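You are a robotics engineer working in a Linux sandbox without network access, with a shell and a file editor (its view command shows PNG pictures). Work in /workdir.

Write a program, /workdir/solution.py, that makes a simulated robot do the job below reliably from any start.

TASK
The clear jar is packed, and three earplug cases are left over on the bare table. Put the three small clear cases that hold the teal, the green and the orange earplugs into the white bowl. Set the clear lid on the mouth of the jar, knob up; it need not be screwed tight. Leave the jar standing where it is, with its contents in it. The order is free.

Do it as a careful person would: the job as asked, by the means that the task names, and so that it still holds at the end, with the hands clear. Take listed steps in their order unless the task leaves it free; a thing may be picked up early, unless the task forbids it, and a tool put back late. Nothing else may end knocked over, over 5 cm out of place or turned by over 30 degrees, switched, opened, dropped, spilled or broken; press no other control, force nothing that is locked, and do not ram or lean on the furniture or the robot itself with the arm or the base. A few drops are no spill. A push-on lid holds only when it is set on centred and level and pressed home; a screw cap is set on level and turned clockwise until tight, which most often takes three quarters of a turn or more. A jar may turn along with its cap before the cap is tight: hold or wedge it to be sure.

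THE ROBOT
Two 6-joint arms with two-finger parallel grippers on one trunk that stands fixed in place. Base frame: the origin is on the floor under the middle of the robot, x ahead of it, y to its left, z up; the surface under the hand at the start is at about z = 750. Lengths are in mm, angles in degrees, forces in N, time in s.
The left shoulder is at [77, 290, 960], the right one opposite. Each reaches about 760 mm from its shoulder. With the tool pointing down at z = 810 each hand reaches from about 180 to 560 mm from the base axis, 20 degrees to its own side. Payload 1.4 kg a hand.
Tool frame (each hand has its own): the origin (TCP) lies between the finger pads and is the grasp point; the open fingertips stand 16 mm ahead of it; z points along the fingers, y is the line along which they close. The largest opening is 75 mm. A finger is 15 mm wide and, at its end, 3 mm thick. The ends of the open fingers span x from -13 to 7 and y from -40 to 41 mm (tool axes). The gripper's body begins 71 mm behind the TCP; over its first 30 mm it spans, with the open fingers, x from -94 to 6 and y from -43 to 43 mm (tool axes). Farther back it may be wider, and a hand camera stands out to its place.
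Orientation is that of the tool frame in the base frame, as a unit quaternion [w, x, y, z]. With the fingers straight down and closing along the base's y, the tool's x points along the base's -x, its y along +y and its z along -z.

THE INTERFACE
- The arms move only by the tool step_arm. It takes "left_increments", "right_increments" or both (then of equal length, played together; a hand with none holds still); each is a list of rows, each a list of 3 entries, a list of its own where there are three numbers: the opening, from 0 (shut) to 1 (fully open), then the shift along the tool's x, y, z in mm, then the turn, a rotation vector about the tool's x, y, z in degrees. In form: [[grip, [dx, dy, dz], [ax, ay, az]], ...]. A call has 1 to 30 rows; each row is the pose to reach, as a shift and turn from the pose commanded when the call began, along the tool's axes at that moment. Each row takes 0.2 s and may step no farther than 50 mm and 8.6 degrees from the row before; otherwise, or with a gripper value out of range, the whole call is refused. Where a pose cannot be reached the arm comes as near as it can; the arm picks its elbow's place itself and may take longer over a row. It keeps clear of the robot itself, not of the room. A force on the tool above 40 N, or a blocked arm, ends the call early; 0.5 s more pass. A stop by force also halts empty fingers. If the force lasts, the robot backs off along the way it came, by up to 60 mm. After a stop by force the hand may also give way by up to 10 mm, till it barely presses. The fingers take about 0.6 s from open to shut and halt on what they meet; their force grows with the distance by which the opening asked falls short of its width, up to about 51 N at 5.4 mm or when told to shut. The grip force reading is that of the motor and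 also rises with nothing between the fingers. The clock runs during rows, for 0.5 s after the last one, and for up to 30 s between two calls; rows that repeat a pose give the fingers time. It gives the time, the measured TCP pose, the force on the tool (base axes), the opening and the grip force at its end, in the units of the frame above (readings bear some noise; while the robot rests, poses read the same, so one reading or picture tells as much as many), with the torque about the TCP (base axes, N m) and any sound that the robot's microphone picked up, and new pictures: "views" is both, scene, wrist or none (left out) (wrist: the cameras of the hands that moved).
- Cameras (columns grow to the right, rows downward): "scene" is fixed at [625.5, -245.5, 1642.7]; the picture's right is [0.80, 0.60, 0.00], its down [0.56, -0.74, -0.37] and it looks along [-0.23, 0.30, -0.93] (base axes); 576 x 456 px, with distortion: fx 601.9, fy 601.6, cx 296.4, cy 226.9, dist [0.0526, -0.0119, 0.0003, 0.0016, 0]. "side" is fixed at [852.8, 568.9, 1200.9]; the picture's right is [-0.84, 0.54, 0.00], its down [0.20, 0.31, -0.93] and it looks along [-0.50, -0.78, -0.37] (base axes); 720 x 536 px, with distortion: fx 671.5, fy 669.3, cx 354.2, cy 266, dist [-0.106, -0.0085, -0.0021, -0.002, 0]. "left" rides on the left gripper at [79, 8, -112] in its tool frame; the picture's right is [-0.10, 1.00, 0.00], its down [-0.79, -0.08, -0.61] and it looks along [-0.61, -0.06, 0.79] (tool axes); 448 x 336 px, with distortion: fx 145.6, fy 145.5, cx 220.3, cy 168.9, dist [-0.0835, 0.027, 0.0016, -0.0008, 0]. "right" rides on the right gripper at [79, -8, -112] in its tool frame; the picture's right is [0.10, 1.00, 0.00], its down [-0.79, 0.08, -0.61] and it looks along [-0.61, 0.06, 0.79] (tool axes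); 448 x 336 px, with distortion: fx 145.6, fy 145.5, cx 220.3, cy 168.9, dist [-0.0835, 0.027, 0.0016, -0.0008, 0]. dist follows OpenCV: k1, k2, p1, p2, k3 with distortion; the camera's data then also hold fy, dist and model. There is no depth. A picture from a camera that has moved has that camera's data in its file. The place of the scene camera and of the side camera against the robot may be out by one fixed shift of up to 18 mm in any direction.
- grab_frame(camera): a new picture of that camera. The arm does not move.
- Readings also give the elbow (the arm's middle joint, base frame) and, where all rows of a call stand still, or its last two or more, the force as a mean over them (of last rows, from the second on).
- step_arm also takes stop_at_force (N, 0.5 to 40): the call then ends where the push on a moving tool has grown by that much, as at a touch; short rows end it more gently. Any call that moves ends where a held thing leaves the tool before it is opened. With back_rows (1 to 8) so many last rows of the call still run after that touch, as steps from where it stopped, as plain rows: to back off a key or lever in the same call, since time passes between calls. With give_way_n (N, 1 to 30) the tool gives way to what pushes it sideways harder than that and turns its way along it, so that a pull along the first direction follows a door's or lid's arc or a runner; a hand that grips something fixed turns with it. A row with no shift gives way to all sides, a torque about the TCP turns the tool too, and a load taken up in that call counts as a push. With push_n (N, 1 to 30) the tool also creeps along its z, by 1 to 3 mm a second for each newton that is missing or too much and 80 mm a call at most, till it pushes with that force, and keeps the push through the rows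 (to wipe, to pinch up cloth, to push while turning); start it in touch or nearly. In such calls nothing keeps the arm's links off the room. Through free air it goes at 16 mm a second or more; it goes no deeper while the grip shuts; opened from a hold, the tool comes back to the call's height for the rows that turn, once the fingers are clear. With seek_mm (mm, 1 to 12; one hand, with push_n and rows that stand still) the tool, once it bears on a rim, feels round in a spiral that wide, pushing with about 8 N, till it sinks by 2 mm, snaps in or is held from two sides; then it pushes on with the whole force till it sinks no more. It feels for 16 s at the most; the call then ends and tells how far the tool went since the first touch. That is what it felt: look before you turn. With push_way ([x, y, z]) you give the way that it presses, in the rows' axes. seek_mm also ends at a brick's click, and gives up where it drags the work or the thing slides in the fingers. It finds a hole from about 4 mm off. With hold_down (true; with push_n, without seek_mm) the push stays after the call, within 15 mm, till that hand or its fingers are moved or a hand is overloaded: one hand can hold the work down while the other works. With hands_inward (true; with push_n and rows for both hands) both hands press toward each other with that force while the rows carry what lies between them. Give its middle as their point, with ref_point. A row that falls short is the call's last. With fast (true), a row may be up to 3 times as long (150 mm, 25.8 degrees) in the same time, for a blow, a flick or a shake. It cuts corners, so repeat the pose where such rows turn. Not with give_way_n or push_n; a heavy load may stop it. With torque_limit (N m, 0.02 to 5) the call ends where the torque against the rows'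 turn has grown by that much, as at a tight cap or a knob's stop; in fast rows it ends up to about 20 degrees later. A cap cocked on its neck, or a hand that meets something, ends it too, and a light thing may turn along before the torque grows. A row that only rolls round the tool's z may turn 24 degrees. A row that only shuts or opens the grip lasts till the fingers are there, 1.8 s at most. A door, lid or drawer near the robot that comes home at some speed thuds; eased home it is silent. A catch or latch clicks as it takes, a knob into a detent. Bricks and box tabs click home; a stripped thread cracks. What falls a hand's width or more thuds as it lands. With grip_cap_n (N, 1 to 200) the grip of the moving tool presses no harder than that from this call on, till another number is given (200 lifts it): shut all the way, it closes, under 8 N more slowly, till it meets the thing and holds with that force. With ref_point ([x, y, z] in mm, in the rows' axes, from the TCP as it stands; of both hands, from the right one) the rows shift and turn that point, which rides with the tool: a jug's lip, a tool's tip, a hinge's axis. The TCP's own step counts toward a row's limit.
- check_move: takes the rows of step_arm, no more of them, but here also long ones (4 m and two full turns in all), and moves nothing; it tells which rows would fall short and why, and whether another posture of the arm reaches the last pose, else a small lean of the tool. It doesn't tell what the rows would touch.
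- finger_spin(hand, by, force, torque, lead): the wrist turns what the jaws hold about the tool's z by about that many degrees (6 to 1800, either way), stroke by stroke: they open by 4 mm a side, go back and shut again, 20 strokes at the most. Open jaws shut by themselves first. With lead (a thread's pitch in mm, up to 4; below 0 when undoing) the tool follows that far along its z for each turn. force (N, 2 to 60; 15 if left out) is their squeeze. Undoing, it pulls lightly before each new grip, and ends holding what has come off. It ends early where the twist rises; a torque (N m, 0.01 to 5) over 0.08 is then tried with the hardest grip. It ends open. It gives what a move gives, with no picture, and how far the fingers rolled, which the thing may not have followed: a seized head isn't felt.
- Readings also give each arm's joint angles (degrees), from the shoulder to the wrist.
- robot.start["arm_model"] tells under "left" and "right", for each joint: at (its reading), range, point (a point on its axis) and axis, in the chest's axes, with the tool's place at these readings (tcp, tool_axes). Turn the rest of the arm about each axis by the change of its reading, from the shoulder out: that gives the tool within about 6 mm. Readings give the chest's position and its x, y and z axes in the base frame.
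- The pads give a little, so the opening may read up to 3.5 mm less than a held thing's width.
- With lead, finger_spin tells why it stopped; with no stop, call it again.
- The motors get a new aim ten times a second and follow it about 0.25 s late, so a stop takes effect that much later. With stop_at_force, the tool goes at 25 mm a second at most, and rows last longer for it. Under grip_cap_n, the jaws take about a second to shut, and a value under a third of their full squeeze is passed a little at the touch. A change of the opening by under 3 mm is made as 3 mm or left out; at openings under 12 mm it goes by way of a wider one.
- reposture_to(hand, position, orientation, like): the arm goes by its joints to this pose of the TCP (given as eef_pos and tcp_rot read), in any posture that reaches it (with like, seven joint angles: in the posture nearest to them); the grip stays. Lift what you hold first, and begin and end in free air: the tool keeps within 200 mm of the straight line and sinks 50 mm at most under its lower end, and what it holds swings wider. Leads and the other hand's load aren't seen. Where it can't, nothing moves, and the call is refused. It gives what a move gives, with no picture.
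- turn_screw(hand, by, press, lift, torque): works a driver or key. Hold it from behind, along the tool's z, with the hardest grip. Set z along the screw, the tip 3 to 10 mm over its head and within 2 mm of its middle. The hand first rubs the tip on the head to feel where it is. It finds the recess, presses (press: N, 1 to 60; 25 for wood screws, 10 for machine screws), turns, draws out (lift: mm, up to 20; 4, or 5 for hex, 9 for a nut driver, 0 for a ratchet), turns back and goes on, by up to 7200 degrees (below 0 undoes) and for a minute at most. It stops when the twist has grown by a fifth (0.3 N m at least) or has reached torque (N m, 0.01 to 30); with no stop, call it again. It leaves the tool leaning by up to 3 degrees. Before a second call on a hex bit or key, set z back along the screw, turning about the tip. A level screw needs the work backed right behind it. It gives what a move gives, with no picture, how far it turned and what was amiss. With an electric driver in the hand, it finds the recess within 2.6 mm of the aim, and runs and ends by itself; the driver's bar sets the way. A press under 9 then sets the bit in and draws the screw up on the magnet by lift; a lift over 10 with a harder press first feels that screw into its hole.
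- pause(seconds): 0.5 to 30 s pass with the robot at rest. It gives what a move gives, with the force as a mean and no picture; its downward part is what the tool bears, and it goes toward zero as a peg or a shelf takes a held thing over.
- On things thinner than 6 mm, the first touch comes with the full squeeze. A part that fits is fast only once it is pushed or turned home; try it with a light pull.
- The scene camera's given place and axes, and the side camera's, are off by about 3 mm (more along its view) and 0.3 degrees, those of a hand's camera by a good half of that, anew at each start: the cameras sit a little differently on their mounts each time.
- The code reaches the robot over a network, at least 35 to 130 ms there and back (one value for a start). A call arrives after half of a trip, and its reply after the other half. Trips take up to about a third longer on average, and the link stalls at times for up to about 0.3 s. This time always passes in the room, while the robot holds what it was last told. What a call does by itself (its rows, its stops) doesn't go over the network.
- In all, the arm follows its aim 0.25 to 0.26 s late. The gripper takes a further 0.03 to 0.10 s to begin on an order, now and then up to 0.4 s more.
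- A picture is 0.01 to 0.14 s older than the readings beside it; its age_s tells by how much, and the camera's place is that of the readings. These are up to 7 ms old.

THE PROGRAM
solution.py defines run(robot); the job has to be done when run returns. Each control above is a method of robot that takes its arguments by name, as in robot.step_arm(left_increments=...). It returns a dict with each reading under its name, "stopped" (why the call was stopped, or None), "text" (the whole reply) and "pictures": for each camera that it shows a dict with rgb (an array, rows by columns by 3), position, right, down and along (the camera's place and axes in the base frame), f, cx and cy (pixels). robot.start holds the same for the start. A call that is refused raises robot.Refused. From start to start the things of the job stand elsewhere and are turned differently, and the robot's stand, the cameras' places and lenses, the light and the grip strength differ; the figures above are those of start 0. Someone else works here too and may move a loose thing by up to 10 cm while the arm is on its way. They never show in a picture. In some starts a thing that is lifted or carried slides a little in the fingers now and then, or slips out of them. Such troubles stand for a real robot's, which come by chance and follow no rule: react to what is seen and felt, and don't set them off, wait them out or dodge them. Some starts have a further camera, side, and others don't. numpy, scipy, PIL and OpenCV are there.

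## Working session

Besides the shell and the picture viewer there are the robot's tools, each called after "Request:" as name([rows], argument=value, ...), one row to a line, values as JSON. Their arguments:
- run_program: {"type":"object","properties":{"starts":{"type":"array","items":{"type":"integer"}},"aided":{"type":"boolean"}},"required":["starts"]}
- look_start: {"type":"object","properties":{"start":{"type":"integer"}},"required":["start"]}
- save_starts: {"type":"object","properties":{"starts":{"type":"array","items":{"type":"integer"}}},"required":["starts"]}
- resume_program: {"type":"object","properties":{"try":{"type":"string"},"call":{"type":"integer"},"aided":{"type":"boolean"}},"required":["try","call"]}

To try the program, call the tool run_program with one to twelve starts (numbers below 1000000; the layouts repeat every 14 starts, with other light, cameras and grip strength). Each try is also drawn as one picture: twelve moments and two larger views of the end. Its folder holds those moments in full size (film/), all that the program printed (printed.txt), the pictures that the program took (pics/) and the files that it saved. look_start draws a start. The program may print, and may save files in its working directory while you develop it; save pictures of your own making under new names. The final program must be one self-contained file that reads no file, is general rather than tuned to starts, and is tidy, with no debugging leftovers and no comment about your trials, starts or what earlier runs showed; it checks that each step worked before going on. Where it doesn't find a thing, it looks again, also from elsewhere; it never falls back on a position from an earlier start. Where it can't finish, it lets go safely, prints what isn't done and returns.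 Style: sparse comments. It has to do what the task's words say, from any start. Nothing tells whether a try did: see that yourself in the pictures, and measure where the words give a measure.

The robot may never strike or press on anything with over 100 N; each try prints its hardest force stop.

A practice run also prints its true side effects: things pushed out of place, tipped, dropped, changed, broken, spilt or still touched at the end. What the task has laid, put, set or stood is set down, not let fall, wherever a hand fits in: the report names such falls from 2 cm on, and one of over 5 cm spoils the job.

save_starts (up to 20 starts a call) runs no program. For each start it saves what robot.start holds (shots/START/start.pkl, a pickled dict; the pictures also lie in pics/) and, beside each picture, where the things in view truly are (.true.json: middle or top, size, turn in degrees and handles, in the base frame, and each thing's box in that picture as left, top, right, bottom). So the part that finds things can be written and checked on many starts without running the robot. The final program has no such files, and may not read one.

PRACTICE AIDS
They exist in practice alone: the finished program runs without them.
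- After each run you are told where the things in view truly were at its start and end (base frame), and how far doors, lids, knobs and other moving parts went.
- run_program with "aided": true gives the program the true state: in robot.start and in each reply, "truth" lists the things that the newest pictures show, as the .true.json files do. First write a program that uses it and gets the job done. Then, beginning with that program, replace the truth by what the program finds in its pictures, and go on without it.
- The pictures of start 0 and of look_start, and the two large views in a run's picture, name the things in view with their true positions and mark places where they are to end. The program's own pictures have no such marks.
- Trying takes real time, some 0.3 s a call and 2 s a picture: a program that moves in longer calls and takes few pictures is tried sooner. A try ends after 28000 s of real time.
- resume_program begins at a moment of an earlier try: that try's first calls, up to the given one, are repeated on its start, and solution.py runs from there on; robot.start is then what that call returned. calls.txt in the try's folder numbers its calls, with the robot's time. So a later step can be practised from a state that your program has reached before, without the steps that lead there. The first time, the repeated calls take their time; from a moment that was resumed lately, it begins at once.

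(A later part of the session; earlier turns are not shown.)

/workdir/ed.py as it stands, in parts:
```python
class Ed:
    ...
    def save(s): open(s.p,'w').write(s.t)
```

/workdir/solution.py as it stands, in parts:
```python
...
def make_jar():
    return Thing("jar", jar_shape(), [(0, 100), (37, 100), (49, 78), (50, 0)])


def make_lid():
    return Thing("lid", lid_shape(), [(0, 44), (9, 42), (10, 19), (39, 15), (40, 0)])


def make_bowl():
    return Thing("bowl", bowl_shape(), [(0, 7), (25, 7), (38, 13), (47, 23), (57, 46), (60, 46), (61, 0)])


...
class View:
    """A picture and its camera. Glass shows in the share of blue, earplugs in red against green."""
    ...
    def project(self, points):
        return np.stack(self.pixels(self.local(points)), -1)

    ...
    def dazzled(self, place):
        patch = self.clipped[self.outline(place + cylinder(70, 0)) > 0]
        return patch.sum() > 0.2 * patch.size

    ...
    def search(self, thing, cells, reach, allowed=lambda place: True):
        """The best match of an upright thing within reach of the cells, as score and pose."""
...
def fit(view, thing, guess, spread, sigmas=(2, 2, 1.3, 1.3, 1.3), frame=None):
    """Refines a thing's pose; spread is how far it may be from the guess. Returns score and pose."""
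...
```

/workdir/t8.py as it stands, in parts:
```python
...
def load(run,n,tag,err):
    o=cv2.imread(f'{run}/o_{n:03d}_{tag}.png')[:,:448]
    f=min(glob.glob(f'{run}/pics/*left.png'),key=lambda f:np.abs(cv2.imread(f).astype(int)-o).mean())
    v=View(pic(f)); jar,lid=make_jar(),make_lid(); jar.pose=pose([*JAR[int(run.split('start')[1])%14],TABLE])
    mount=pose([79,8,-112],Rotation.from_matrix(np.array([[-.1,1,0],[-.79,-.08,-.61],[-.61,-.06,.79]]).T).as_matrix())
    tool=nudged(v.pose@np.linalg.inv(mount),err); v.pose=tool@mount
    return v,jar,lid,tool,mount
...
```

Request:
run_program(starts=[581344,910000,910001,910002,910003,910004,910006,910007,910008,910009,910010,910012])

```text
start 581344: the program ran to its end; ended at 384 s after 154 calls; force stops 0; side effects: none; picture: runs/028_start581344/film.png
truly, at the start (base frame, mm): earplug case middle [447.0, 79.0, 755.0], turned 120.0 degrees; bowl middle [553.0, -31.0, 773.0], turned -178.0 degrees; earplug case middle [435.0, -33.0, 755.0], turned -115.0 degrees; earplug case middle [318.0, 46.0, 755.0], turned 163.0 degrees; jar lid middle [410.0, 170.0, 772.0], turned 180.0 degrees; knobbed jar middle [579.0, 150.0, 800.0], turned 95.0 degrees; case lid middle [318.0, 46.0, 765.0], turned to -0.0 degrees (shut 0.0, open 170.0); earplug middle [311.0, 47.0, 757.0], turned -104.0 degrees; earplug middle [325.0, 45.0, 757.0], turned 76.0 degrees; case lid middle [435.0, -33.0, 765.0], turned to -0.0 degrees (shut 0.0, open 170.0); earplug middle [433.0, -40.0, 757.0], turned -22.0 degrees; case lid middle [447.0, 79.0, 765.0], turned to -0.0 degrees (shut 0.0, open 170.0); earplug middle [437.0, -27.0, 757.0], turned 158.0 degrees; earplug middle [443.0, 84.0, 757.0], turned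 -147.0 degrees; earplug middle [452.0, 73.0, 757.0], turned 33.0 degrees; case lid middle [579.0, 150.0, 785.0], turned to -0.0 degrees (shut 0.0, open 170.0)
truly, at the end (base frame, mm): earplug case middle [579.0, -28.0, 778.0], turned 107.0 degrees; bowl middle [553.0, -31.0, 773.0], turned -178.0 degrees; earplug case middle [558.0, -33.0, 762.0], turned -62.0 degrees; earplug case middle [537.0, -41.0, 775.0], turned 118.0 degrees; jar lid middle [582.0, 149.0, 863.0], turned -175.0 degrees; knobbed jar middle [582.0, 149.0, 800.0], turned 90.0 degrees; case lid middle [529.0, -45.0, 780.0], turned to -0.0 degrees (shut 0.0, open 170.0)
truly, parts that move: case lid turns from 0 (shut) to 170 (open) degrees: -0 at the start, -0 to -0 on the way, -0 at the end; case lid turns from 0 (shut) to 170 (open) degrees: -0 at the start, -0 to -0 on the way, -0 at the end; case lid turns from 0 (shut) to 170 (open) degrees: -0 at the start, -0 to -0 on the way, -0 at the end; case lid turns from 0 (shut) to 170 (open) degrees: -0 at the start, -0 to -0 on the way, -0 at the end; case lid turns from 0 (shut) to 170 (open) degrees: -0 at the start, -0 to -0 on the way, -0 at the end; case lid turns from 0 (shut) to 170 (open) degrees: -0 at the start, -0 to -0 on the way, -0 at the end; case lid turns from 0 (shut) to 170 (open) degrees: -0 at the start, -0 to -0 on the way, -0 at the end; case lid turns from 0 (shut) to 170 (open) degrees: -0 at the start, -0 to -0 on the way, -0 at the end
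Done: the three cases are in the bowl and the lid is on the jar.

start 910000: the program ran to its end; ended at 396 s after 156 calls; force stops 0; side effects: none; picture: runs/028_start910000/film.png
truly, at the start (base frame, mm): earplug case middle [456.0, 34.0, 755.0], turned -19.0 degrees; bowl middle [654.0, -113.0, 773.0], turned 10.0 degrees; earplug case middle [459.0, -67.0, 755.0], turned 125.0 degrees; earplug case middle [374.0, 14.0, 755.0], turned -106.0 degrees; jar lid middle [460.0, 120.0, 772.0], turned 180.0 degrees; knobbed jar middle [620.0, 53.0, 800.0], turned -12.0 degrees; case lid middle [374.0, 14.0, 765.0], turned to -0.0 degrees (shut 0.0, open 170.0); earplug middle [375.0, 21.0, 757.0], turned 167.0 degrees; earplug middle [373.0, 7.0, 757.0], turned -13.0 degrees; case lid middle [456.0, 34.0, 765.0], turned to -0.0 degrees (shut 0.0, open 170.0); earplug middle [449.0, 35.0, 757.0], turned -106.0 degrees; earplug middle [462.0, 32.0, 757.0], turned 74.0 degrees; case lid middle [459.0, -67.0, 765.0], turned to -0.0 degrees (shut 0.0, open 170.0); earplug middle [455.0, -62.0, 757.0], turned -142.0 degrees; earplug middle [464.0, -72.0, 757.0], turned 38.0 degrees; earplug middle [613.0, 54.0, 777.0]
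truly, at the end (base frame, mm): earplug case middle [652.0, -123.0, 770.0], turned -71.0 degrees; bowl middle [655.0, -112.0, 773.0], turned 12.0 degrees; earplug case middle [681.0, -102.0, 768.0], turned 109.0 degrees; earplug case middle [631.0, -122.0, 779.0], turned -71.0 degrees; jar lid middle [624.0, 51.0, 863.0], turned -178.0 degrees; knobbed jar middle [624.0, 51.0, 800.0], turned -12.0 degrees
truly, parts that move: case lid turns from 0 (shut) to 170 (open) degrees: -0 at the start, -0 to -0 on the way, -0 at the end; case lid turns from 0 (shut) to 170 (open) degrees: -0 at the start, -0 to -0 on the way, -0 at the end; case lid turns from 0 (shut) to 170 (open) degrees: -0 at the start, -0 to -0 on the way, -0 at the end; case lid turns from 0 (shut) to 170 (open) degrees: -0 at the start, -0 to -0 on the way, -0 at the end; case lid turns from 0 (shut) to 170 (open) degrees: -0 at the start, -0 to -0 on the way, -0 at the end; case lid turns from 0 (shut) to 170 (open) degrees: -0 at the start, -0 to -0 on the way, -0 at the end; case lid turns from 0 (shut) to 170 (open) degrees: -0 at the start, -0 to -0 on the way, -0 at the end; case lid turns from 0 (shut) to 170 (open) degrees: -0 at the start, -0 to -0 on the way, -0 at the end
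Done: the three cases are in the bowl and the lid is on the jar.

start 910001: the program ran to its end; ended at 367 s after 150 calls; force stops 0; side effects: none; picture: runs/028_start910001/film.png
truly, at the start (base frame, mm): earplug case middle [420.0, -72.0, 755.0], turned 170.0 degrees; bowl middle [535.0, -209.0, 773.0], turned -59.0 degrees; earplug case middle [345.0, -104.0, 755.0], turned 170.0 degrees; earplug case middle [307.0, -48.0, 755.0], turned 98.0 degrees; jar lid middle [410.0, 70.0, 772.0], turned 180.0 degrees; knobbed jar middle [578.0, 25.0, 800.0], turned -77.0 degrees; case lid middle [345.0, -104.0, 765.0], turned to -0.0 degrees (shut 0.0, open 170.0); earplug middle [338.0, -104.0, 757.0], turned -97.0 degrees; earplug middle [352.0, -105.0, 757.0], turned 83.0 degrees; case lid middle [307.0, -48.0, 765.0], turned to -0.0 degrees (shut 0.0, open 170.0); earplug middle [305.0, -41.0, 757.0], turned -169.0 degrees; earplug middle [309.0, -55.0, 757.0], turned 11.0 degrees; case lid middle [420.0, -72.0, 765.0], turned to -0.0 degrees (shut 0.0, open 170.0); earplug middle [413.0, -71.0, 757.0], turned -97.0 degrees; earplug middle [427.0, -72.0, 757.0], turned 83.0 degrees; case lid middle [578.0, 25.0, 785.0], turned to -0.0 degrees (shut 0.0, open 170.0)
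truly, at the end (base frame, mm): earplug case middle [560.0, -205.0, 768.0], turned 100.0 degrees; bowl middle [535.0, -209.0, 773.0], turned -59.0 degrees; earplug case middle [523.0, -211.0, 765.0], turned 100.0 degrees; earplug case middle [523.0, -216.0, 783.0], turned 100.0 degrees; jar lid middle [583.0, 23.0, 863.0], turned -175.0 degrees; knobbed jar middle [583.0, 23.0, 800.0], turned -75.0 degrees; case lid middle [522.0, -217.0, 793.0], turned to -0.0 degrees (shut 0.0, open 170.0); earplug middle [523.0, -222.0, 785.0], turned 11.0 degrees; earplug middle [520.0, -209.0, 785.0], turned -169.0 degrees; case lid middle [522.0, -211.0, 775.0], turned to -0.0 degrees (shut 0.0, open 170.0); earplug middle [525.0, -217.0, 767.0], turned 13.0 degrees; earplug middle [521.0, -204.0, 767.0], turned -168.0 degrees; case lid middle [556.0, -205.0, 777.0], turned to -0.0 degrees (shut 0.0, open 170.0); earplug middle [560.0, -214.0, 770.0], turned 11.0 degrees; earplug middle [557.0, -201.0, 769.0], turned -167.0 degrees; case lid middle [603.0, 442.0, 769.0], turned to -0.0 degrees (shut 0.0, open 170.0)
truly, parts that move: case lid turns from 0 (shut) to 170 (open) degrees: -0 at the start, -0 to -0 on the way, -0 at the end; case lid turns from 0 (shut) to 170 (open) degrees: -0 at the start, -0 to -0 on the way, -0 at the end; case lid turns from 0 (shut) to 170 (open) degrees: -0 at the start, -0 to -0 on the way, -0 at the end; case lid turns from 0 (shut) to 170 (open) degrees: -0 at the start, -0 to -0 on the way, -0 at the end; case lid turns from 0 (shut) to 170 (open) degrees: -0 at the start, -0 to -0 on the way, -0 at the end; case lid turns from 0 (shut) to 170 (open) degrees: -0 at the start, -0 to -0 on the way, -0 at the end; case lid turns from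 0 (shut) to 170 (open) degrees: -0 at the start, -0 to -0 on the way, -0 at the end; case lid turns from 0 (shut) to 170 (open) degrees: -0 at the start, -0 to -0 on the way, -0 at the end
Done: the three cases are in the bowl and the lid is on the jar.

start 910002: the program ran to its end; ended at 776 s after 302 calls; force stops 0; side effects: none; picture: runs/028_start910002/film.png
truly, at the start (base frame, mm): earplug case middle [433.0, 63.0, 755.0], turned -107.0 degrees; bowl middle [699.0, -96.0, 773.0], turned 78.0 degrees; earplug case middle [456.0, -27.0, 755.0], turned 80.0 degrees; earplug case middle [324.0, 80.0, 755.0], turned -1.0 degrees; jar lid middle [460.0, 170.0, 772.0], turned 180.0 degrees; knobbed jar middle [618.0, 105.0, 800.0], turned 28.0 degrees; case lid middle [324.0, 80.0, 765.0], turned to -0.0 degrees (shut 0.0, open 170.0); earplug middle [317.0, 79.0, 757.0], turned -88.0 degrees; earplug middle [331.0, 81.0, 757.0], turned 92.0 degrees; case lid middle [433.0, 63.0, 765.0], turned to -0.0 degrees (shut 0.0, open 170.0); earplug middle [434.0, 70.0, 757.0], turned 166.0 degrees; earplug middle [432.0, 57.0, 757.0], turned -14.0 degrees; case lid middle [456.0, -27.0, 765.0], turned to -0.0 degrees (shut 0.0, open 170.0); earplug middle [456.0, -34.0, 757.0], turned -7.0 degrees; earplug middle [456.0, -20.0, 757.0], turned 173.0 degrees; case lid middle [618.0, 105.0, 785.0], turned to -0.0 degrees (shut 0.0, open 170.0)
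truly, at the end (base frame, mm): earplug case middle [742.0, -83.0, 780.0], turned -71.0 degrees; bowl middle [713.0, -92.0, 773.0], turned 81.0 degrees; earplug case middle [698.0, -98.0, 772.0], turned -64.0 degrees; jar lid middle [626.0, 103.0, 863.0], turned 179.0 degrees; knobbed jar middle [626.0, 103.0, 800.0], turned 31.0 degrees
truly, parts that move: case lid turns from 0 (shut) to 170 (open) degrees: -0 at the start, -0 to -0 on the way, -0 at the end; case lid turns from 0 (shut) to 170 (open) degrees: -0 at the start, -0 to -0 on the way, -0 at the end; case lid turns from 0 (shut) to 170 (open) degrees: -0 at the start, -0 to -0 on the way, -0 at the end; case lid turns from 0 (shut) to 170 (open) degrees: -0 at the start, -0 to -0 on the way, -0 at the end; case lid turns from 0 (shut) to 170 (open) degrees: -0 at the start, -0 to -0 on the way, -0 at the end; case lid turns from 0 (shut) to 170 (open) degrees: -0 at the start, -0 to -0 on the way, -0 at the end; case lid turns from 0 (shut) to 170 (open) degrees: -0 at the start, -0 to -0 on the way, -0 at the end; case lid turns from 0 (shut) to 170 (open) degrees: -0 at the start, -0 to -0 on the way, -0 at the end
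Done: the three cases are in the bowl and the lid is on the jar.

start 910003: the program ran to its end; ended at 400 s after 163 calls; force stops 0; side effects: none; picture: runs/028_start910003/film.png
truly, at the start (base frame, mm): earplug case middle [446.0, 13.0, 755.0], turned -128.0 degrees; bowl middle [554.0, -122.0, 773.0], turned -27.0 degrees; earplug case middle [389.0, -81.0, 755.0], turned 13.0 degrees; earplug case middle [313.0, -22.0, 755.0], turned 153.0 degrees; jar lid middle [410.0, 120.0, 772.0], turned 180.0 degrees; knobbed jar middle [542.0, 69.0, 800.0], turned 6.0 degrees; case lid middle [389.0, -81.0, 765.0], turned to -0.0 degrees (shut 0.0, open 170.0); case lid middle [313.0, -22.0, 765.0], turned to -0.0 degrees (shut 0.0, open 170.0); earplug middle [382.0, -84.0, 757.0], turned -74.0 degrees; earplug middle [319.0, -24.0, 757.0], turned 66.0 degrees; earplug middle [307.0, -20.0, 757.0], turned -114.0 degrees; earplug middle [395.0, -79.0, 757.0], turned 106.0 degrees; case lid middle [446.0, 13.0, 765.0], turned to -0.0 degrees (shut 0.0, open 170.0); earplug middle [442.0, 7.0, 757.0], turned -34.0 degrees; earplug middle [449.0, 19.0, 757.0], turned 145.0 degrees; earplug middle [535.0, 67.0, 777.0]
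truly, at the end (base frame, mm): earplug case middle [539.0, -130.0, 765.0], turned -70.0 degrees; bowl middle [555.0, -124.0, 773.0], turned -27.0 degrees; earplug case middle [577.0, -118.0, 767.0], turned -71.0 degrees; earplug case middle [575.0, -142.0, 781.0], turned 114.0 degrees; jar lid middle [545.0, 67.0, 863.0], turned -178.0 degrees; knobbed jar middle [545.0, 67.0, 800.0], turned 10.0 degrees; case lid middle [541.0, -129.0, 775.0], turned to -0.0 degrees (shut 0.0, open 170.0); earplug middle [545.0, -135.0, 767.0], turned 22.0 degrees; earplug middle [536.0, -122.0, 767.0], turned -159.0 degrees; case lid middle [575.0, -148.0, 789.0], turned to -0.0 degrees (shut 0.0, open 170.0); earplug middle [572.0, -144.0, 782.0], turned -166.0 degrees; earplug middle [577.0, -152.0, 777.0], turned 15.0 degrees; case lid middle [574.0, -119.0, 777.0], turned to -0.0 degrees (shut 0.0, open 170.0)
truly, parts that move: case lid turns from 0 (shut) to 170 (open) degrees: -0 at the start, -0 to -0 on the way, -0 at the end; case lid turns from 0 (shut) to 170 (open) degrees: -0 at the start, -0 to -0 on the way, -0 at the end; case lid turns from 0 (shut) to 170 (open) degrees: -0 at the start, -0 to -0 on the way, -0 at the end; case lid turns from 0 (shut) to 170 (open) degrees: -0 at the start, -0 to -0 on the way, -0 at the end; case lid turns from 0 (shut) to 170 (open) degrees: -0 at the start, -0 to -0 on the way, -0 at the end; case lid turns from 0 (shut) to 170 (open) degrees: -0 at the start, -0 to -0 on the way, -0 at the end; case lid turns from 0 (shut) to 170 (open) degrees: -0 at the start, -0 to -0 on the way, -0 at the end; case lid turns from 0 (shut) to 170 (open) degrees: -0 at the start, -0 to -0 on the way, -0 at the end
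Done: the three cases are in the bowl and the lid is on the jar.

start 910004: the program ran to its end; ended at 415 s after 173 calls; force stops 0; side effects: none; picture: runs/028_start910004/film.png
truly, at the start (base frame, mm): earplug case middle [403.0, -27.0, 755.0], turned -34.0 degrees; bowl middle [615.0, -267.0, 773.0], turned -14.0 degrees; earplug case middle [406.0, -158.0, 755.0], turned 98.0 degrees; earplug case middle [308.0, -67.0, 755.0], turned 17.0 degrees; jar lid middle [410.0, 70.0, 772.0], turned 180.0 degrees; knobbed jar middle [566.0, 63.0, 800.0], turned -35.0 degrees; case lid middle [406.0, -158.0, 765.0], turned to -0.0 degrees (shut 0.0, open 170.0); earplug middle [408.0, -165.0, 757.0], turned 11.0 degrees; earplug middle [404.0, -152.0, 757.0], turned -169.0 degrees; case lid middle [308.0, -67.0, 765.0], turned to -0.0 degrees (shut 0.0, open 170.0); earplug middle [302.0, -70.0, 757.0], turned -70.0 degrees; earplug middle [314.0, -64.0, 757.0], turned 110.0 degrees; case lid middle [403.0, -27.0, 765.0], turned to -0.0 degrees (shut 0.0, open 170.0); earplug middle [397.0, -24.0, 757.0], turned -121.0 degrees; earplug middle [409.0, -30.0, 757.0], turned 59.0 degrees; earplug middle [559.0, 66.0, 777.0]
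truly, at the end (base frame, mm): earplug case middle [605.0, -273.0, 762.0], turned -85.0 degrees; bowl middle [615.0, -270.0, 773.0], turned -13.0 degrees; earplug case middle [642.0, -269.0, 768.0], turned 95.0 degrees; earplug case middle [609.0, -281.0, 780.0], turned -88.0 degrees; jar lid middle [585.0, 56.0, 863.0], turned -172.0 degrees; knobbed jar middle [585.0, 56.0, 800.0], turned -22.0 degrees; case lid middle [603.0, 442.0, 769.0], turned to -0.0 degrees (shut 0.0, open 170.0); case lid middle [609.0, -281.0, 790.0], turned to -0.0 degrees (shut 0.0, open 170.0); spare case middle [603.0, 442.0, 759.0], turned -96.0 degrees; earplug middle [610.0, -289.0, 782.0], turned 7.0 degrees; earplug middle [608.0, -276.0, 782.0], turned -173.0 degrees; case lid middle [604.0, -273.0, 772.0], turned to -0.0 degrees (shut 0.0, open 170.0); earplug middle [601.0, -265.0, 764.0], turned -174.0 degrees; earplug middle [605.0, -275.0, 764.0], turned 9.0 degrees
truly, parts that move: case lid turns from 0 (shut) to 170 (open) degrees: -0 at the start, -0 to -0 on the way, -0 at the end; case lid turns from 0 (shut) to 170 (open) degrees: -0 at the start, -0 to -0 on the way, -0 at the end; case lid turns from 0 (shut) to 170 (open) degrees: -0 at the start, -0 to -0 on the way, -0 at the end; case lid turns from 0 (shut) to 170 (open) degrees: -0 at the start, -0 to -0 on the way, -0 at the end; case lid turns from 0 (shut) to 170 (open) degrees: -0 at the start, -0 to -0 on the way, -0 at the end; case lid turns from 0 (shut) to 170 (open) degrees: -0 at the start, -0 to -0 on the way, -0 at the end; case lid turns from 0 (shut) to 170 (open) degrees: -0 at the start, -0 to -0 on the way, -0 at the end; case lid turns from 0 (shut) to 170 (open) degrees: -0 at the start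, -0 to -0 on the way, -0 at the end
Done: the three cases are in the bowl and the lid is on the jar.

start 910006: the program ran to its end; ended at 380 s after 155 calls; force stops 0; side effects: none; picture: runs/028_start910006/film.png
truly, at the start (base frame, mm): earplug case middle [433.0, 13.0, 755.0], turned -150.0 degrees; bowl middle [532.0, -135.0, 773.0], turned 150.0 degrees; earplug case middle [404.0, -58.0, 755.0], turned 108.0 degrees; earplug case middle [303.0, 4.0, 755.0], turned 160.0 degrees; jar lid middle [410.0, 120.0, 772.0], turned 180.0 degrees; knobbed jar middle [566.0, 39.0, 800.0], turned -97.0 degrees; case lid middle [303.0, 4.0, 765.0], turned to -0.0 degrees (shut 0.0, open 170.0); earplug middle [296.0, 5.0, 757.0], turned -107.0 degrees; earplug middle [310.0, 2.0, 757.0], turned 73.0 degrees; case lid middle [404.0, -58.0, 765.0], turned to -0.0 degrees (shut 0.0, open 170.0); earplug middle [407.0, -64.0, 757.0], turned 22.0 degrees; earplug middle [401.0, -52.0, 757.0], turned -159.0 degrees; case lid middle [433.0, 13.0, 765.0], turned to -0.0 degrees (shut 0.0, open 170.0); earplug middle [428.0, 9.0, 757.0], turned -57.0 degrees; earplug middle [439.0, 17.0, 757.0], turned 123.0 degrees; case lid middle [566.0, 39.0, 785.0], turned to -0.0 degrees (shut 0.0, open 170.0)
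truly, at the end (base frame, mm): earplug case middle [521.0, -140.0, 762.0], turned -70.0 degrees; bowl middle [532.0, -135.0, 773.0], turned 150.0 degrees; earplug case middle [557.0, -128.0, 768.0], turned 110.0 degrees; earplug case middle [514.0, -128.0, 780.0], turned 109.0 degrees; jar lid middle [573.0, 36.0, 863.0], turned -177.0 degrees; knobbed jar middle [573.0, 36.0, 800.0], turned -95.0 degrees; case lid middle [515.0, -128.0, 790.0], turned to -0.0 degrees (shut 0.0, open 170.0); earplug middle [520.0, -136.0, 782.0], turned 18.0 degrees; earplug middle [513.0, -125.0, 782.0], turned -148.0 degrees; case lid middle [521.0, -140.0, 772.0], turned to -0.0 degrees (shut 0.0, open 170.0); earplug middle [523.0, -143.0, 764.0], turned 24.0 degrees; earplug middle [517.0, -132.0, 764.0], turned -160.0 degrees; case lid middle [554.0, -129.0, 778.0], turned to -0.0 degrees (shut 0.0, open 170.0); earplug middle [556.0, -136.0, 769.0], turned 22.0 degrees; earplug middle [551.0, -123.0, 769.0], turned -157.0 degrees
truly, parts that move: case lid turns from 0 (shut) to 170 (open) degrees: -0 at the start, -0 to -0 on the way, -0 at the end; case lid turns from 0 (shut) to 170 (open) degrees: -0 at the start, -0 to -0 on the way, -0 at the end; case lid turns from 0 (shut) to 170 (open) degrees: -0 at the start, -0 to -0 on the way, -0 at the end; case lid turns from 0 (shut) to 170 (open) degrees: -0 at the start, -0 to -0 on the way, -0 at the end; case lid turns from 0 (shut) to 170 (open) degrees: -0 at the start, -0 to -0 on the way, -0 at the end; case lid turns from 0 (shut) to 170 (open) degrees: -0 at the start, -0 to -0 on the way, -0 at the end; case lid turns from 0 (shut) to 170 (open) degrees: -0 at the start, -0 to -0 on the way, -0 at the end; case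 lid turns from 0 (shut) to 170 (open) degrees: -0 at the start, -0 to -0 on the way, -0 at the end
Done: the three cases are in the bowl and the lid is on the jar.

start 910007: the program ran to its end; ended at 394 s after 161 calls; force stops 0; side effects: none; picture: runs/028_start910007/film.png
truly, at the start (base frame, mm): earplug case middle [442.0, 2.0, 755.0], turned 45.0 degrees; bowl middle [646.0, -168.0, 773.0], turned -160.0 degrees; earplug case middle [403.0, -56.0, 755.0], turned 78.0 degrees; earplug case middle [293.0, 16.0, 755.0], turned 117.0 degrees; jar lid middle [410.0, 120.0, 772.0], turned 180.0 degrees; knobbed jar middle [578.0, 85.0, 800.0], turned -178.0 degrees; case lid middle [403.0, -56.0, 765.0], turned to -0.0 degrees (shut 0.0, open 170.0); earplug middle [402.0, -63.0, 757.0], turned -9.0 degrees; earplug middle [404.0, -49.0, 757.0], turned 171.0 degrees; case lid middle [293.0, 16.0, 765.0], turned to -0.0 degrees (shut 0.0, open 170.0); earplug middle [297.0, 10.0, 757.0], turned 30.0 degrees; earplug middle [289.0, 22.0, 757.0], turned -150.0 degrees; case lid middle [442.0, 2.0, 765.0], turned to -0.0 degrees (shut 0.0, open 170.0); earplug middle [438.0, -4.0, 757.0], turned -42.0 degrees; earplug middle [446.0, 7.0, 757.0], turned 138.0 degrees; earplug middle [571.0, 84.0, 777.0]
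truly, at the end (base frame, mm): earplug case middle [673.0, -163.0, 769.0], turned 103.0 degrees; bowl middle [646.0, -168.0, 773.0], turned -159.0 degrees; earplug case middle [635.0, -172.0, 763.0], turned 108.0 degrees; earplug case middle [666.0, -165.0, 785.0], turned 106.0 degrees; jar lid middle [586.0, 83.0, 863.0], turned -176.0 degrees; knobbed jar middle [586.0, 83.0, 800.0], turned -175.0 degrees
truly, parts that move: case lid turns from 0 (shut) to 170 (open) degrees: -0 at the start, -0 to -0 on the way, -0 at the end; case lid turns from 0 (shut) to 170 (open) degrees: -0 at the start, -0 to -0 on the way, -0 at the end; case lid turns from 0 (shut) to 170 (open) degrees: -0 at the start, -0 to -0 on the way, -0 at the end; case lid turns from 0 (shut) to 170 (open) degrees: -0 at the start, -0 to -0 on the way, -0 at the end; case lid turns from 0 (shut) to 170 (open) degrees: -0 at the start, -0 to -0 on the way, -0 at the end; case lid turns from 0 (shut) to 170 (open) degrees: -0 at the start, -0 to -0 on the way, -0 at the end; case lid turns from 0 (shut) to 170 (open) degrees: -0 at the start, -0 to -0 on the way, -0 at the end; case lid turns from 0 (shut) to 170 (open) degrees: -0 at the start, -0 to -0 on the way, -0 at the end
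Done: the three cases are in the bowl and the lid is on the jar.

start 910008: the program ran to its end; ended at 384 s after 154 calls; force stops 0; side effects: none; picture: runs/028_start910008/film.png
truly, at the start (base frame, mm): earplug case middle [447.0, 79.0, 755.0], turned 120.0 degrees; bowl middle [553.0, -31.0, 773.0], turned -178.0 degrees; earplug case middle [435.0, -33.0, 755.0], turned -115.0 degrees; earplug case middle [318.0, 46.0, 755.0], turned 163.0 degrees; jar lid middle [410.0, 170.0, 772.0], turned 180.0 degrees; knobbed jar middle [579.0, 150.0, 800.0], turned 95.0 degrees; case lid middle [318.0, 46.0, 765.0], turned to -0.0 degrees (shut 0.0, open 170.0); earplug middle [311.0, 47.0, 757.0], turned -104.0 degrees; earplug middle [325.0, 45.0, 757.0], turned 76.0 degrees; case lid middle [435.0, -33.0, 765.0], turned to -0.0 degrees (shut 0.0, open 170.0); case lid middle [447.0, 79.0, 765.0], turned to -0.0 degrees (shut 0.0, open 170.0); earplug middle [433.0, -40.0, 757.0], turned -22.0 degrees; earplug middle [443.0, 84.0, 757.0], turned -147.0 degrees; earplug middle [437.0, -27.0, 757.0], turned 158.0 degrees; earplug middle [452.0, 73.0, 757.0], turned 33.0 degrees; case lid middle [579.0, 150.0, 785.0], turned to -0.0 degrees (shut 0.0, open 170.0)
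truly, at the end (base frame, mm): earplug case middle [539.0, -40.0, 765.0], turned 119.0 degrees; bowl middle [553.0, -31.0, 773.0], turned -178.0 degrees; earplug case middle [575.0, -19.0, 768.0], turned -61.0 degrees; earplug case middle [569.0, -25.0, 784.0], turned 119.0 degrees; jar lid middle [581.0, 149.0, 863.0], turned -176.0 degrees; knobbed jar middle [581.0, 149.0, 800.0], turned 105.0 degrees
truly, parts that move: case lid turns from 0 (shut) to 170 (open) degrees: -0 at the start, -0 to -0 on the way, -0 at the end; case lid turns from 0 (shut) to 170 (open) degrees: -0 at the start, -0 to -0 on the way, -0 at the end; case lid turns from 0 (shut) to 170 (open) degrees: -0 at the start, -0 to -0 on the way, -0 at the end; case lid turns from 0 (shut) to 170 (open) degrees: -0 at the start, -0 to -0 on the way, -0 at the end; case lid turns from 0 (shut) to 170 (open) degrees: -0 at the start, -0 to -0 on the way, -0 at the end; case lid turns from 0 (shut) to 170 (open) degrees: -0 at the start, -0 to -0 on the way, -0 at the end; case lid turns from 0 (shut) to 170 (open) degrees: -0 at the start, -0 to -0 on the way, -0 at the end; case lid turns from 0 (shut) to 170 (open) degrees: -0 at the start, -0 to -0 on the way, -0 at the end
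Done: the three cases are in the bowl and the lid is on the jar.

start 910009: the program ran to its end; ended at 408 s after 166 calls; force stops 0; side effects: none; picture: runs/028_start910009/film.png
truly, at the start (base frame, mm): earplug case middle [349.0, 77.0, 755.0], turned -4.0 degrees; bowl middle [532.0, -106.0, 773.0], turned 118.0 degrees; earplug case middle [323.0, -14.0, 755.0], turned -165.0 degrees; earplug case middle [263.0, 45.0, 755.0], turned 3.0 degrees; jar lid middle [360.0, 170.0, 772.0], turned 180.0 degrees; knobbed jar middle [527.0, 145.0, 800.0], turned -87.0 degrees; case lid middle [323.0, -14.0, 765.0], turned to -0.0 degrees (shut 0.0, open 170.0); earplug middle [317.0, -17.0, 757.0], turned -72.0 degrees; earplug middle [329.0, -12.0, 757.0], turned 108.0 degrees; case lid middle [263.0, 45.0, 765.0], turned to -0.0 degrees (shut 0.0, open 170.0); earplug middle [270.0, 46.0, 757.0], turned 96.0 degrees; earplug middle [256.0, 44.0, 757.0], turned -84.0 degrees; case lid middle [349.0, 77.0, 765.0], turned to -0.0 degrees (shut 0.0, open 170.0); earplug middle [342.0, 76.0, 757.0], turned -91.0 degrees; earplug middle [356.0, 77.0, 757.0], turned 90.0 degrees; case lid middle [527.0, 145.0, 785.0], turned to -0.0 degrees (shut 0.0, open 170.0)
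truly, at the end (base frame, mm): earplug case middle [523.0, -111.0, 762.0], turned -67.0 degrees; bowl middle [532.0, -106.0, 773.0], turned 118.0 degrees; earplug case middle [558.0, -95.0, 769.0], turned 113.0 degrees; earplug case middle [518.0, -103.0, 780.0], turned -71.0 degrees; jar lid middle [537.0, 146.0, 863.0], turned -174.0 degrees; knobbed jar middle [537.0, 146.0, 800.0], turned -75.0 degrees; case lid middle [518.0, -103.0, 790.0], turned to -0.0 degrees (shut 0.0, open 170.0); earplug middle [521.0, -109.0, 782.0], turned 22.0 degrees; earplug middle [515.0, -97.0, 782.0], turned -158.0 degrees; case lid middle [523.0, -111.0, 772.0], turned to -0.0 degrees (shut 0.0, open 170.0); earplug middle [523.0, -119.0, 764.0], turned 23.0 degrees; earplug middle [517.0, -106.0, 764.0], turned -155.0 degrees; earplug middle [532.0, 152.0, 777.0]; case lid middle [535.0, 146.0, 785.0], turned to -0.0 degrees (shut 0.0, open 170.0); case lid middle [554.0, -96.0, 778.0], turned to -0.0 degrees (shut 0.0, open 170.0); earplug middle [558.0, -104.0, 769.0], turned 24.0 degrees
truly, parts that move: case lid turns from 0 (shut) to 170 (open) degrees: -0 at the start, -0 to -0 on the way, -0 at the end; case lid turns from 0 (shut) to 170 (open) degrees: -0 at the start, -0 to -0 on the way, -0 at the end; case lid turns from 0 (shut) to 170 (open) degrees: -0 at the start, -0 to -0 on the way, -0 at the end; case lid turns from 0 (shut) to 170 (open) degrees: -0 at the start, -0 to -0 on the way, -0 at the end; case lid turns from 0 (shut) to 170 (open) degrees: -0 at the start, -0 to -0 on the way, -0 at the end; case lid turns from 0 (shut) to 170 (open) degrees: -0 at the start, -0 to -0 on the way, -0 at the end; case lid turns from 0 (shut) to 170 (open) degrees: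 -0 at the start, -0 to -0 on the way, -0 at the end; case lid turns from 0 (shut) to 170 (open) degrees: -0 at the start, -0 to -0 on the way, -0 at the end
Done: the three cases are in the bowl and the lid is on the jar.

start 910010: the program ran to its end; ended at 420 s after 162 calls; force stops 0; side effects: none; picture: runs/028_start910010/film.png
truly, at the start (base frame, mm): earplug case middle [382.0, 102.0, 755.0], turned 88.0 degrees; bowl middle [603.0, -133.0, 773.0], turned 93.0 degrees; earplug case middle [409.0, -27.0, 755.0], turned 141.0 degrees; earplug case middle [333.0, 45.0, 755.0], turned -153.0 degrees; jar lid middle [460.0, 170.0, 772.0], turned 180.0 degrees; knobbed jar middle [612.0, 197.0, 800.0], turned -121.0 degrees; case lid middle [333.0, 45.0, 765.0], turned to -0.0 degrees (shut 0.0, open 170.0); earplug middle [327.0, 41.0, 757.0], turned -60.0 degrees; case lid middle [409.0, -27.0, 765.0], turned to -0.0 degrees (shut 0.0, open 170.0); earplug middle [403.0, -24.0, 757.0], turned -126.0 degrees; earplug middle [339.0, 49.0, 757.0], turned 120.0 degrees; earplug middle [415.0, -31.0, 757.0], turned 55.0 degrees; case lid middle [382.0, 102.0, 765.0], turned to -0.0 degrees (shut 0.0, open 170.0); earplug middle [382.0, 108.0, 757.0], turned -179.0 degrees; earplug middle [383.0, 95.0, 757.0], turned 1.0 degrees; case lid middle [612.0, 197.0, 785.0], turned to -0.0 degrees (shut 0.0, open 170.0)
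truly, at the end (base frame, mm): earplug case middle [591.0, -135.0, 764.0], turned 106.0 degrees; bowl middle [603.0, -133.0, 773.0], turned 93.0 degrees; earplug case middle [630.0, -126.0, 769.0], turned 104.0 degrees; earplug case middle [622.0, -128.0, 785.0], turned 104.0 degrees; jar lid middle [625.0, 193.0, 863.0], turned -174.0 degrees; knobbed jar middle [625.0, 193.0, 800.0], turned -123.0 degrees; ceiling light switch middle [29.0, -448.0, 1302.0], turned to 6.0 degrees (shut -6.0, open 6.0); wall light switch middle [10.0, -448.0, 1302.0], turned to 6.0 degrees (shut -6.0, open 6.0); shelf light switch middle [-9.0, -448.0, 1302.0], turned to -6.0 degrees (shut -6.0, open 6.0)
truly, parts that move: case lid turns from 0 (shut) to 170 (open) degrees: -0 at the start, -0 to -0 on the way, -0 at the end; case lid turns from 0 (shut) to 170 (open) degrees: -0 at the start, -0 to -0 on the way, -0 at the end; case lid turns from 0 (shut) to 170 (open) degrees: -0 at the start, -0 to -0 on the way, -0 at the end; case lid turns from 0 (shut) to 170 (open) degrees: -0 at the start, -0 to -0 on the way, -0 at the end; ceiling light switch turns from -6 (shut) to 6 (open) degrees: 6 at the start, 6 to 6 on the way, 6 at the end; case lid turns from 0 (shut) to 170 (open) degrees: -0 at the start, -0 to -0 on the way, -0 at the end; case lid turns from 0 (shut) to 170 (open) degrees: -0 at the start, -0 to -0 on the way, -0 at the end; case lid turns from 0 (shut) to 170 (open) degrees: -0 at the start, -0 to -0 on the way, -0 at the end
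Done: the three cases are in the bowl and the lid is on the jar.

start 910012: the program ran to its end; ended at 386 s after 161 calls; force stops 0; side effects: none; picture: runs/028_start910012/film.png
truly, at the start (base frame, mm): earplug case middle [450.0, 27.0, 755.0], turned 138.0 degrees; bowl middle [570.0, -201.0, 773.0], turned -112.0 degrees; earplug case middle [410.0, -60.0, 755.0], turned -85.0 degrees; earplug case middle [324.0, 5.0, 755.0], turned 90.0 degrees; jar lid middle [410.0, 120.0, 772.0], turned 180.0 degrees; knobbed jar middle [575.0, 81.0, 800.0], turned -102.0 degrees; case lid middle [410.0, -60.0, 765.0], turned to -0.0 degrees (shut 0.0, open 170.0); earplug middle [411.0, -67.0, 757.0], turned 8.0 degrees; case lid middle [324.0, 5.0, 765.0], turned to -0.0 degrees (shut 0.0, open 170.0); earplug middle [409.0, -53.0, 757.0], turned -172.0 degrees; earplug middle [325.0, -2.0, 757.0], turned 3.0 degrees; earplug middle [323.0, 12.0, 757.0], turned -177.0 degrees; case lid middle [450.0, 27.0, 765.0], turned to -0.0 degrees (shut 0.0, open 170.0); earplug middle [445.0, 31.0, 757.0], turned -129.0 degrees; earplug middle [456.0, 23.0, 757.0], turned 51.0 degrees; case lid middle [575.0, 81.0, 785.0], turned to -0.0 degrees (shut 0.0, open 170.0)
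truly, at the end (base frame, mm): earplug case middle [554.0, -203.0, 766.0], turned 101.0 degrees; bowl middle [570.0, -201.0, 773.0], turned -112.0 degrees; earplug case middle [593.0, -197.0, 767.0], turned -79.0 degrees; earplug case middle [564.0, -224.0, 778.0], turned 77.0 degrees; jar lid middle [582.0, 79.0, 863.0], turned -177.0 degrees; knobbed jar middle [582.0, 79.0, 800.0], turned -108.0 degrees; case lid middle [555.0, -203.0, 776.0], turned to -0.0 degrees (shut 0.0, open 170.0); case lid middle [566.0, -233.0, 782.0], turned to -0.0 degrees (shut 0.0, open 170.0); earplug middle [557.0, -211.0, 768.0], turned 13.0 degrees; earplug middle [553.0, -198.0, 768.0], turned -166.0 degrees; earplug middle [568.0, -225.0, 779.0], turned -172.0 degrees; earplug middle [566.0, -230.0, 769.0], turned 9.0 degrees; case lid middle [590.0, -198.0, 777.0], turned to -0.0 degrees (shut 0.0, open 170.0); earplug middle [591.0, -205.0, 768.0], turned 13.0 degrees; earplug middle [589.0, -192.0, 768.0], turned -168.0 degrees; ceiling light switch middle [-21.0, -497.0, 1302.0], turned to 6.0 degrees (shut -6.0, open 6.0)
truly, parts that move: case lid turns from 0 (shut) to 170 (open) degrees: -0 at the start, -0 to -0 on the way, -0 at the end; case lid turns from 0 (shut) to 170 (open) degrees: -0 at the start, -0 to -0 on the way, -0 at the end; case lid turns from 0 (shut) to 170 (open) degrees: -0 at the start, -0 to -0 on the way, -0 at the end; case lid turns from 0 (shut) to 170 (open) degrees: -0 at the start, -0 to -0 on the way, -0 at the end; case lid turns from 0 (shut) to 170 (open) degrees: -0 at the start, -0 to -0 on the way, -0 at the end; case lid turns from 0 (shut) to 170 (open) degrees: -0 at the start, -0 to -0 on the way, -0 at the end; case lid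 turns from 0 (shut) to 170 (open) degrees: -0 at the start, -0 to -0 on the way, -0 at the end; case lid turns from 0 (shut) to 170 (open) degrees: -0 at the start, -0 to -0 on the way, -0 at the end
Done: the three cases are in the bowl and the lid is on the jar.
```

```bash
cd /workdir && d=runs/028_start910002; cat $d/printed.txt; ls $d/pics | grep -E "(scene|side).png" | tr '\n' ' '; echo; cat runs/028*/printed.txt | sort | uniq -c; ls $d/pics | grep png | tr '\n' ' ' | sed 's/.png//g; s/_right/r/g; s/_left/l/g'
```

```text
Done: the three cases are in the bowl and the lid is on the jar.
000_scene.png 000_side.png 006_scene.png 040_side.png 096_scene.png 125_side.png 179_scene.png 206_side.png 262_scene.png 289_side.png 346_scene.png 
     12 Done: the three cases are in the bowl and the lid is on the jar.
000l 000r 000_scene 000_side 006_scene 010r 011r 019r 020r 027l 028l 035l 036l 040_side 045l 046l 047l 059r 064r 066r 071r 075r 078r 083r 085r 096_scene 099r 100r 106r 107r 114l 115l 121l 122l 125_side 130l 131l 132l 142r 147r 149r 153r 159r 162r 165r 167r 179_scene 182r 183r 189r 190r 195l 196l 202l 203l 206_side 211l 212l 213l 223r 227r 229r 233r 240r 243r 245r 248r 251r 262_scene 266r 267r 272r 273r 279l 280l 285l 286l 289_side 294l 295l 296l 305l 309l 312l 320l 324l 326l 328l 330l 333l 335l 337l 341l 346_scene 
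```

View /workdir/runs/028_start910002/film.png

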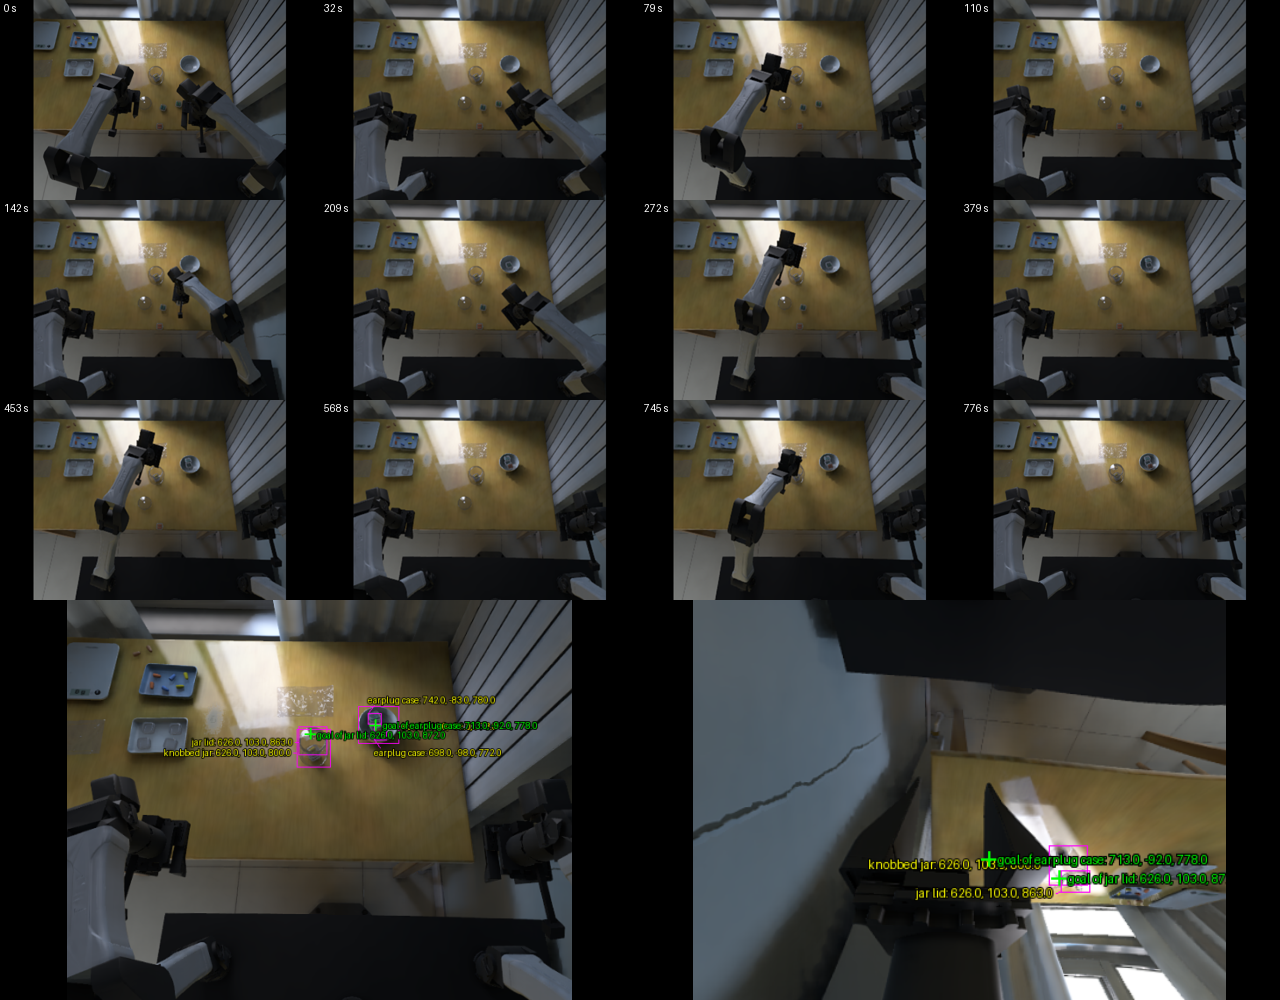

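```bash
cd /workdir && cat > /tmp/bw3.py <<'EOF'
import sys, json, numpy as np, cv2
from PIL import Image
import importlib.util
sp=importlib.util.spec_from_file_location('s','/workdir/solution.py'); S=importlib.util.module_from_spec(sp); sp.loader.exec_module(S)
d='/workdir/runs/028_start910002/pics/'
tiles=[];bowl=S.make_bowl();jar=S.make_jar();lid=S.make_lid()
for n in ['006','096','179','262','346']:
    j=json.load(open(d+n+'_scene.json')); j=j.get('camera',j); j['rgb']=np.array(Image.open(d+n+'_scene.png').convert('RGB'))
    v=S.View(j)
    sc,fr=S.fit(v,bowl,v.search(bowl,[np.array([700,-96,750.])],88)[1],S.FLAT)
    g=v.search(jar,[np.array([618,105,750.])],40)[1]
    sj,fj=S.fit(v,jar,g,S.FLAT)
    g=v.search(lid,[np.array([460,170,750.])],40)[1]
    sl=S.fit(v,lid,g,S.FLAT)[0] if g is not None else 0
    print(n,'bowl',round(sc,2),fr[:3,3].round(1),'jar',round(sj,2),fj[:3,3].round(1),v.dazzled(fj[:3,3]),'lid',round(sl,2))
    c=v.project(fr[:3,3]+[0,0,30]).round().astype(int)
    a=j['rgb'][c[1]-28:c[1]+28,c[0]-28:c[0]+28]
    c=v.project(np.array([618,105,800.])).round().astype(int)
    b=j['rgb'][c[1]-28:c[1]+28,c[0]-28:c[0]+28]
    tiles.append(np.vstack([cv2.resize(np.clip(x*k,0,255).astype(np.uint8),None,fx=4,fy=4,interpolation=cv2.INTER_CUBIC) for x,k in((a,1.8),(b,1.1))]))
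Image.fromarray(np.hstack(tiles)).save('/workdir/v/bw910002.png')
EOF
python /tmp/bw3.py
```

```text
006 bowl 1.0 [687.8 -97.  750. ] jar 0.54 [606.1 102.8 750. ] False lid 0.85
096 bowl 1.0 [686.9 -97.3 750. ] jar 0.54 [606.  102.9 750. ] False lid 0.86
179 bowl 1.0 [687.  -97.3 750. ] jar 0.54 [606.1 102.9 750. ] False lid 0.84
262 bowl 1.0 [701.6 -92.6 750. ] jar 0.54 [606.1 102.8 750. ] False lid 0.86
346 bowl 1.0 [701.5 -92.7 750. ] jar 0.55 [614.8 100.5 750. ] False lid 0
```

View /workdir/v/bw910002.png

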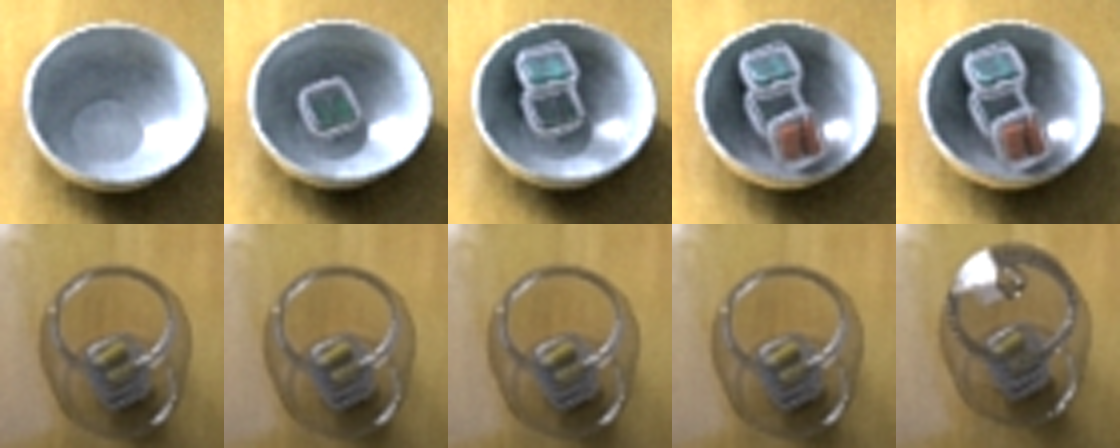

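```bash
cd /workdir && cmp solution.py runs/028_start910012/solution.py && echo identical; grep -nE "^(import|from) " solution.py; grep -cE "truth|open\(|pickle|#D" solution.py
```

```text
identical
2:import itertools
3:from collections import Counter
4:from contextlib import suppress
6:import cv2
7:import numpy as np
8:from scipy.spatial.transform import Rotation
0
```

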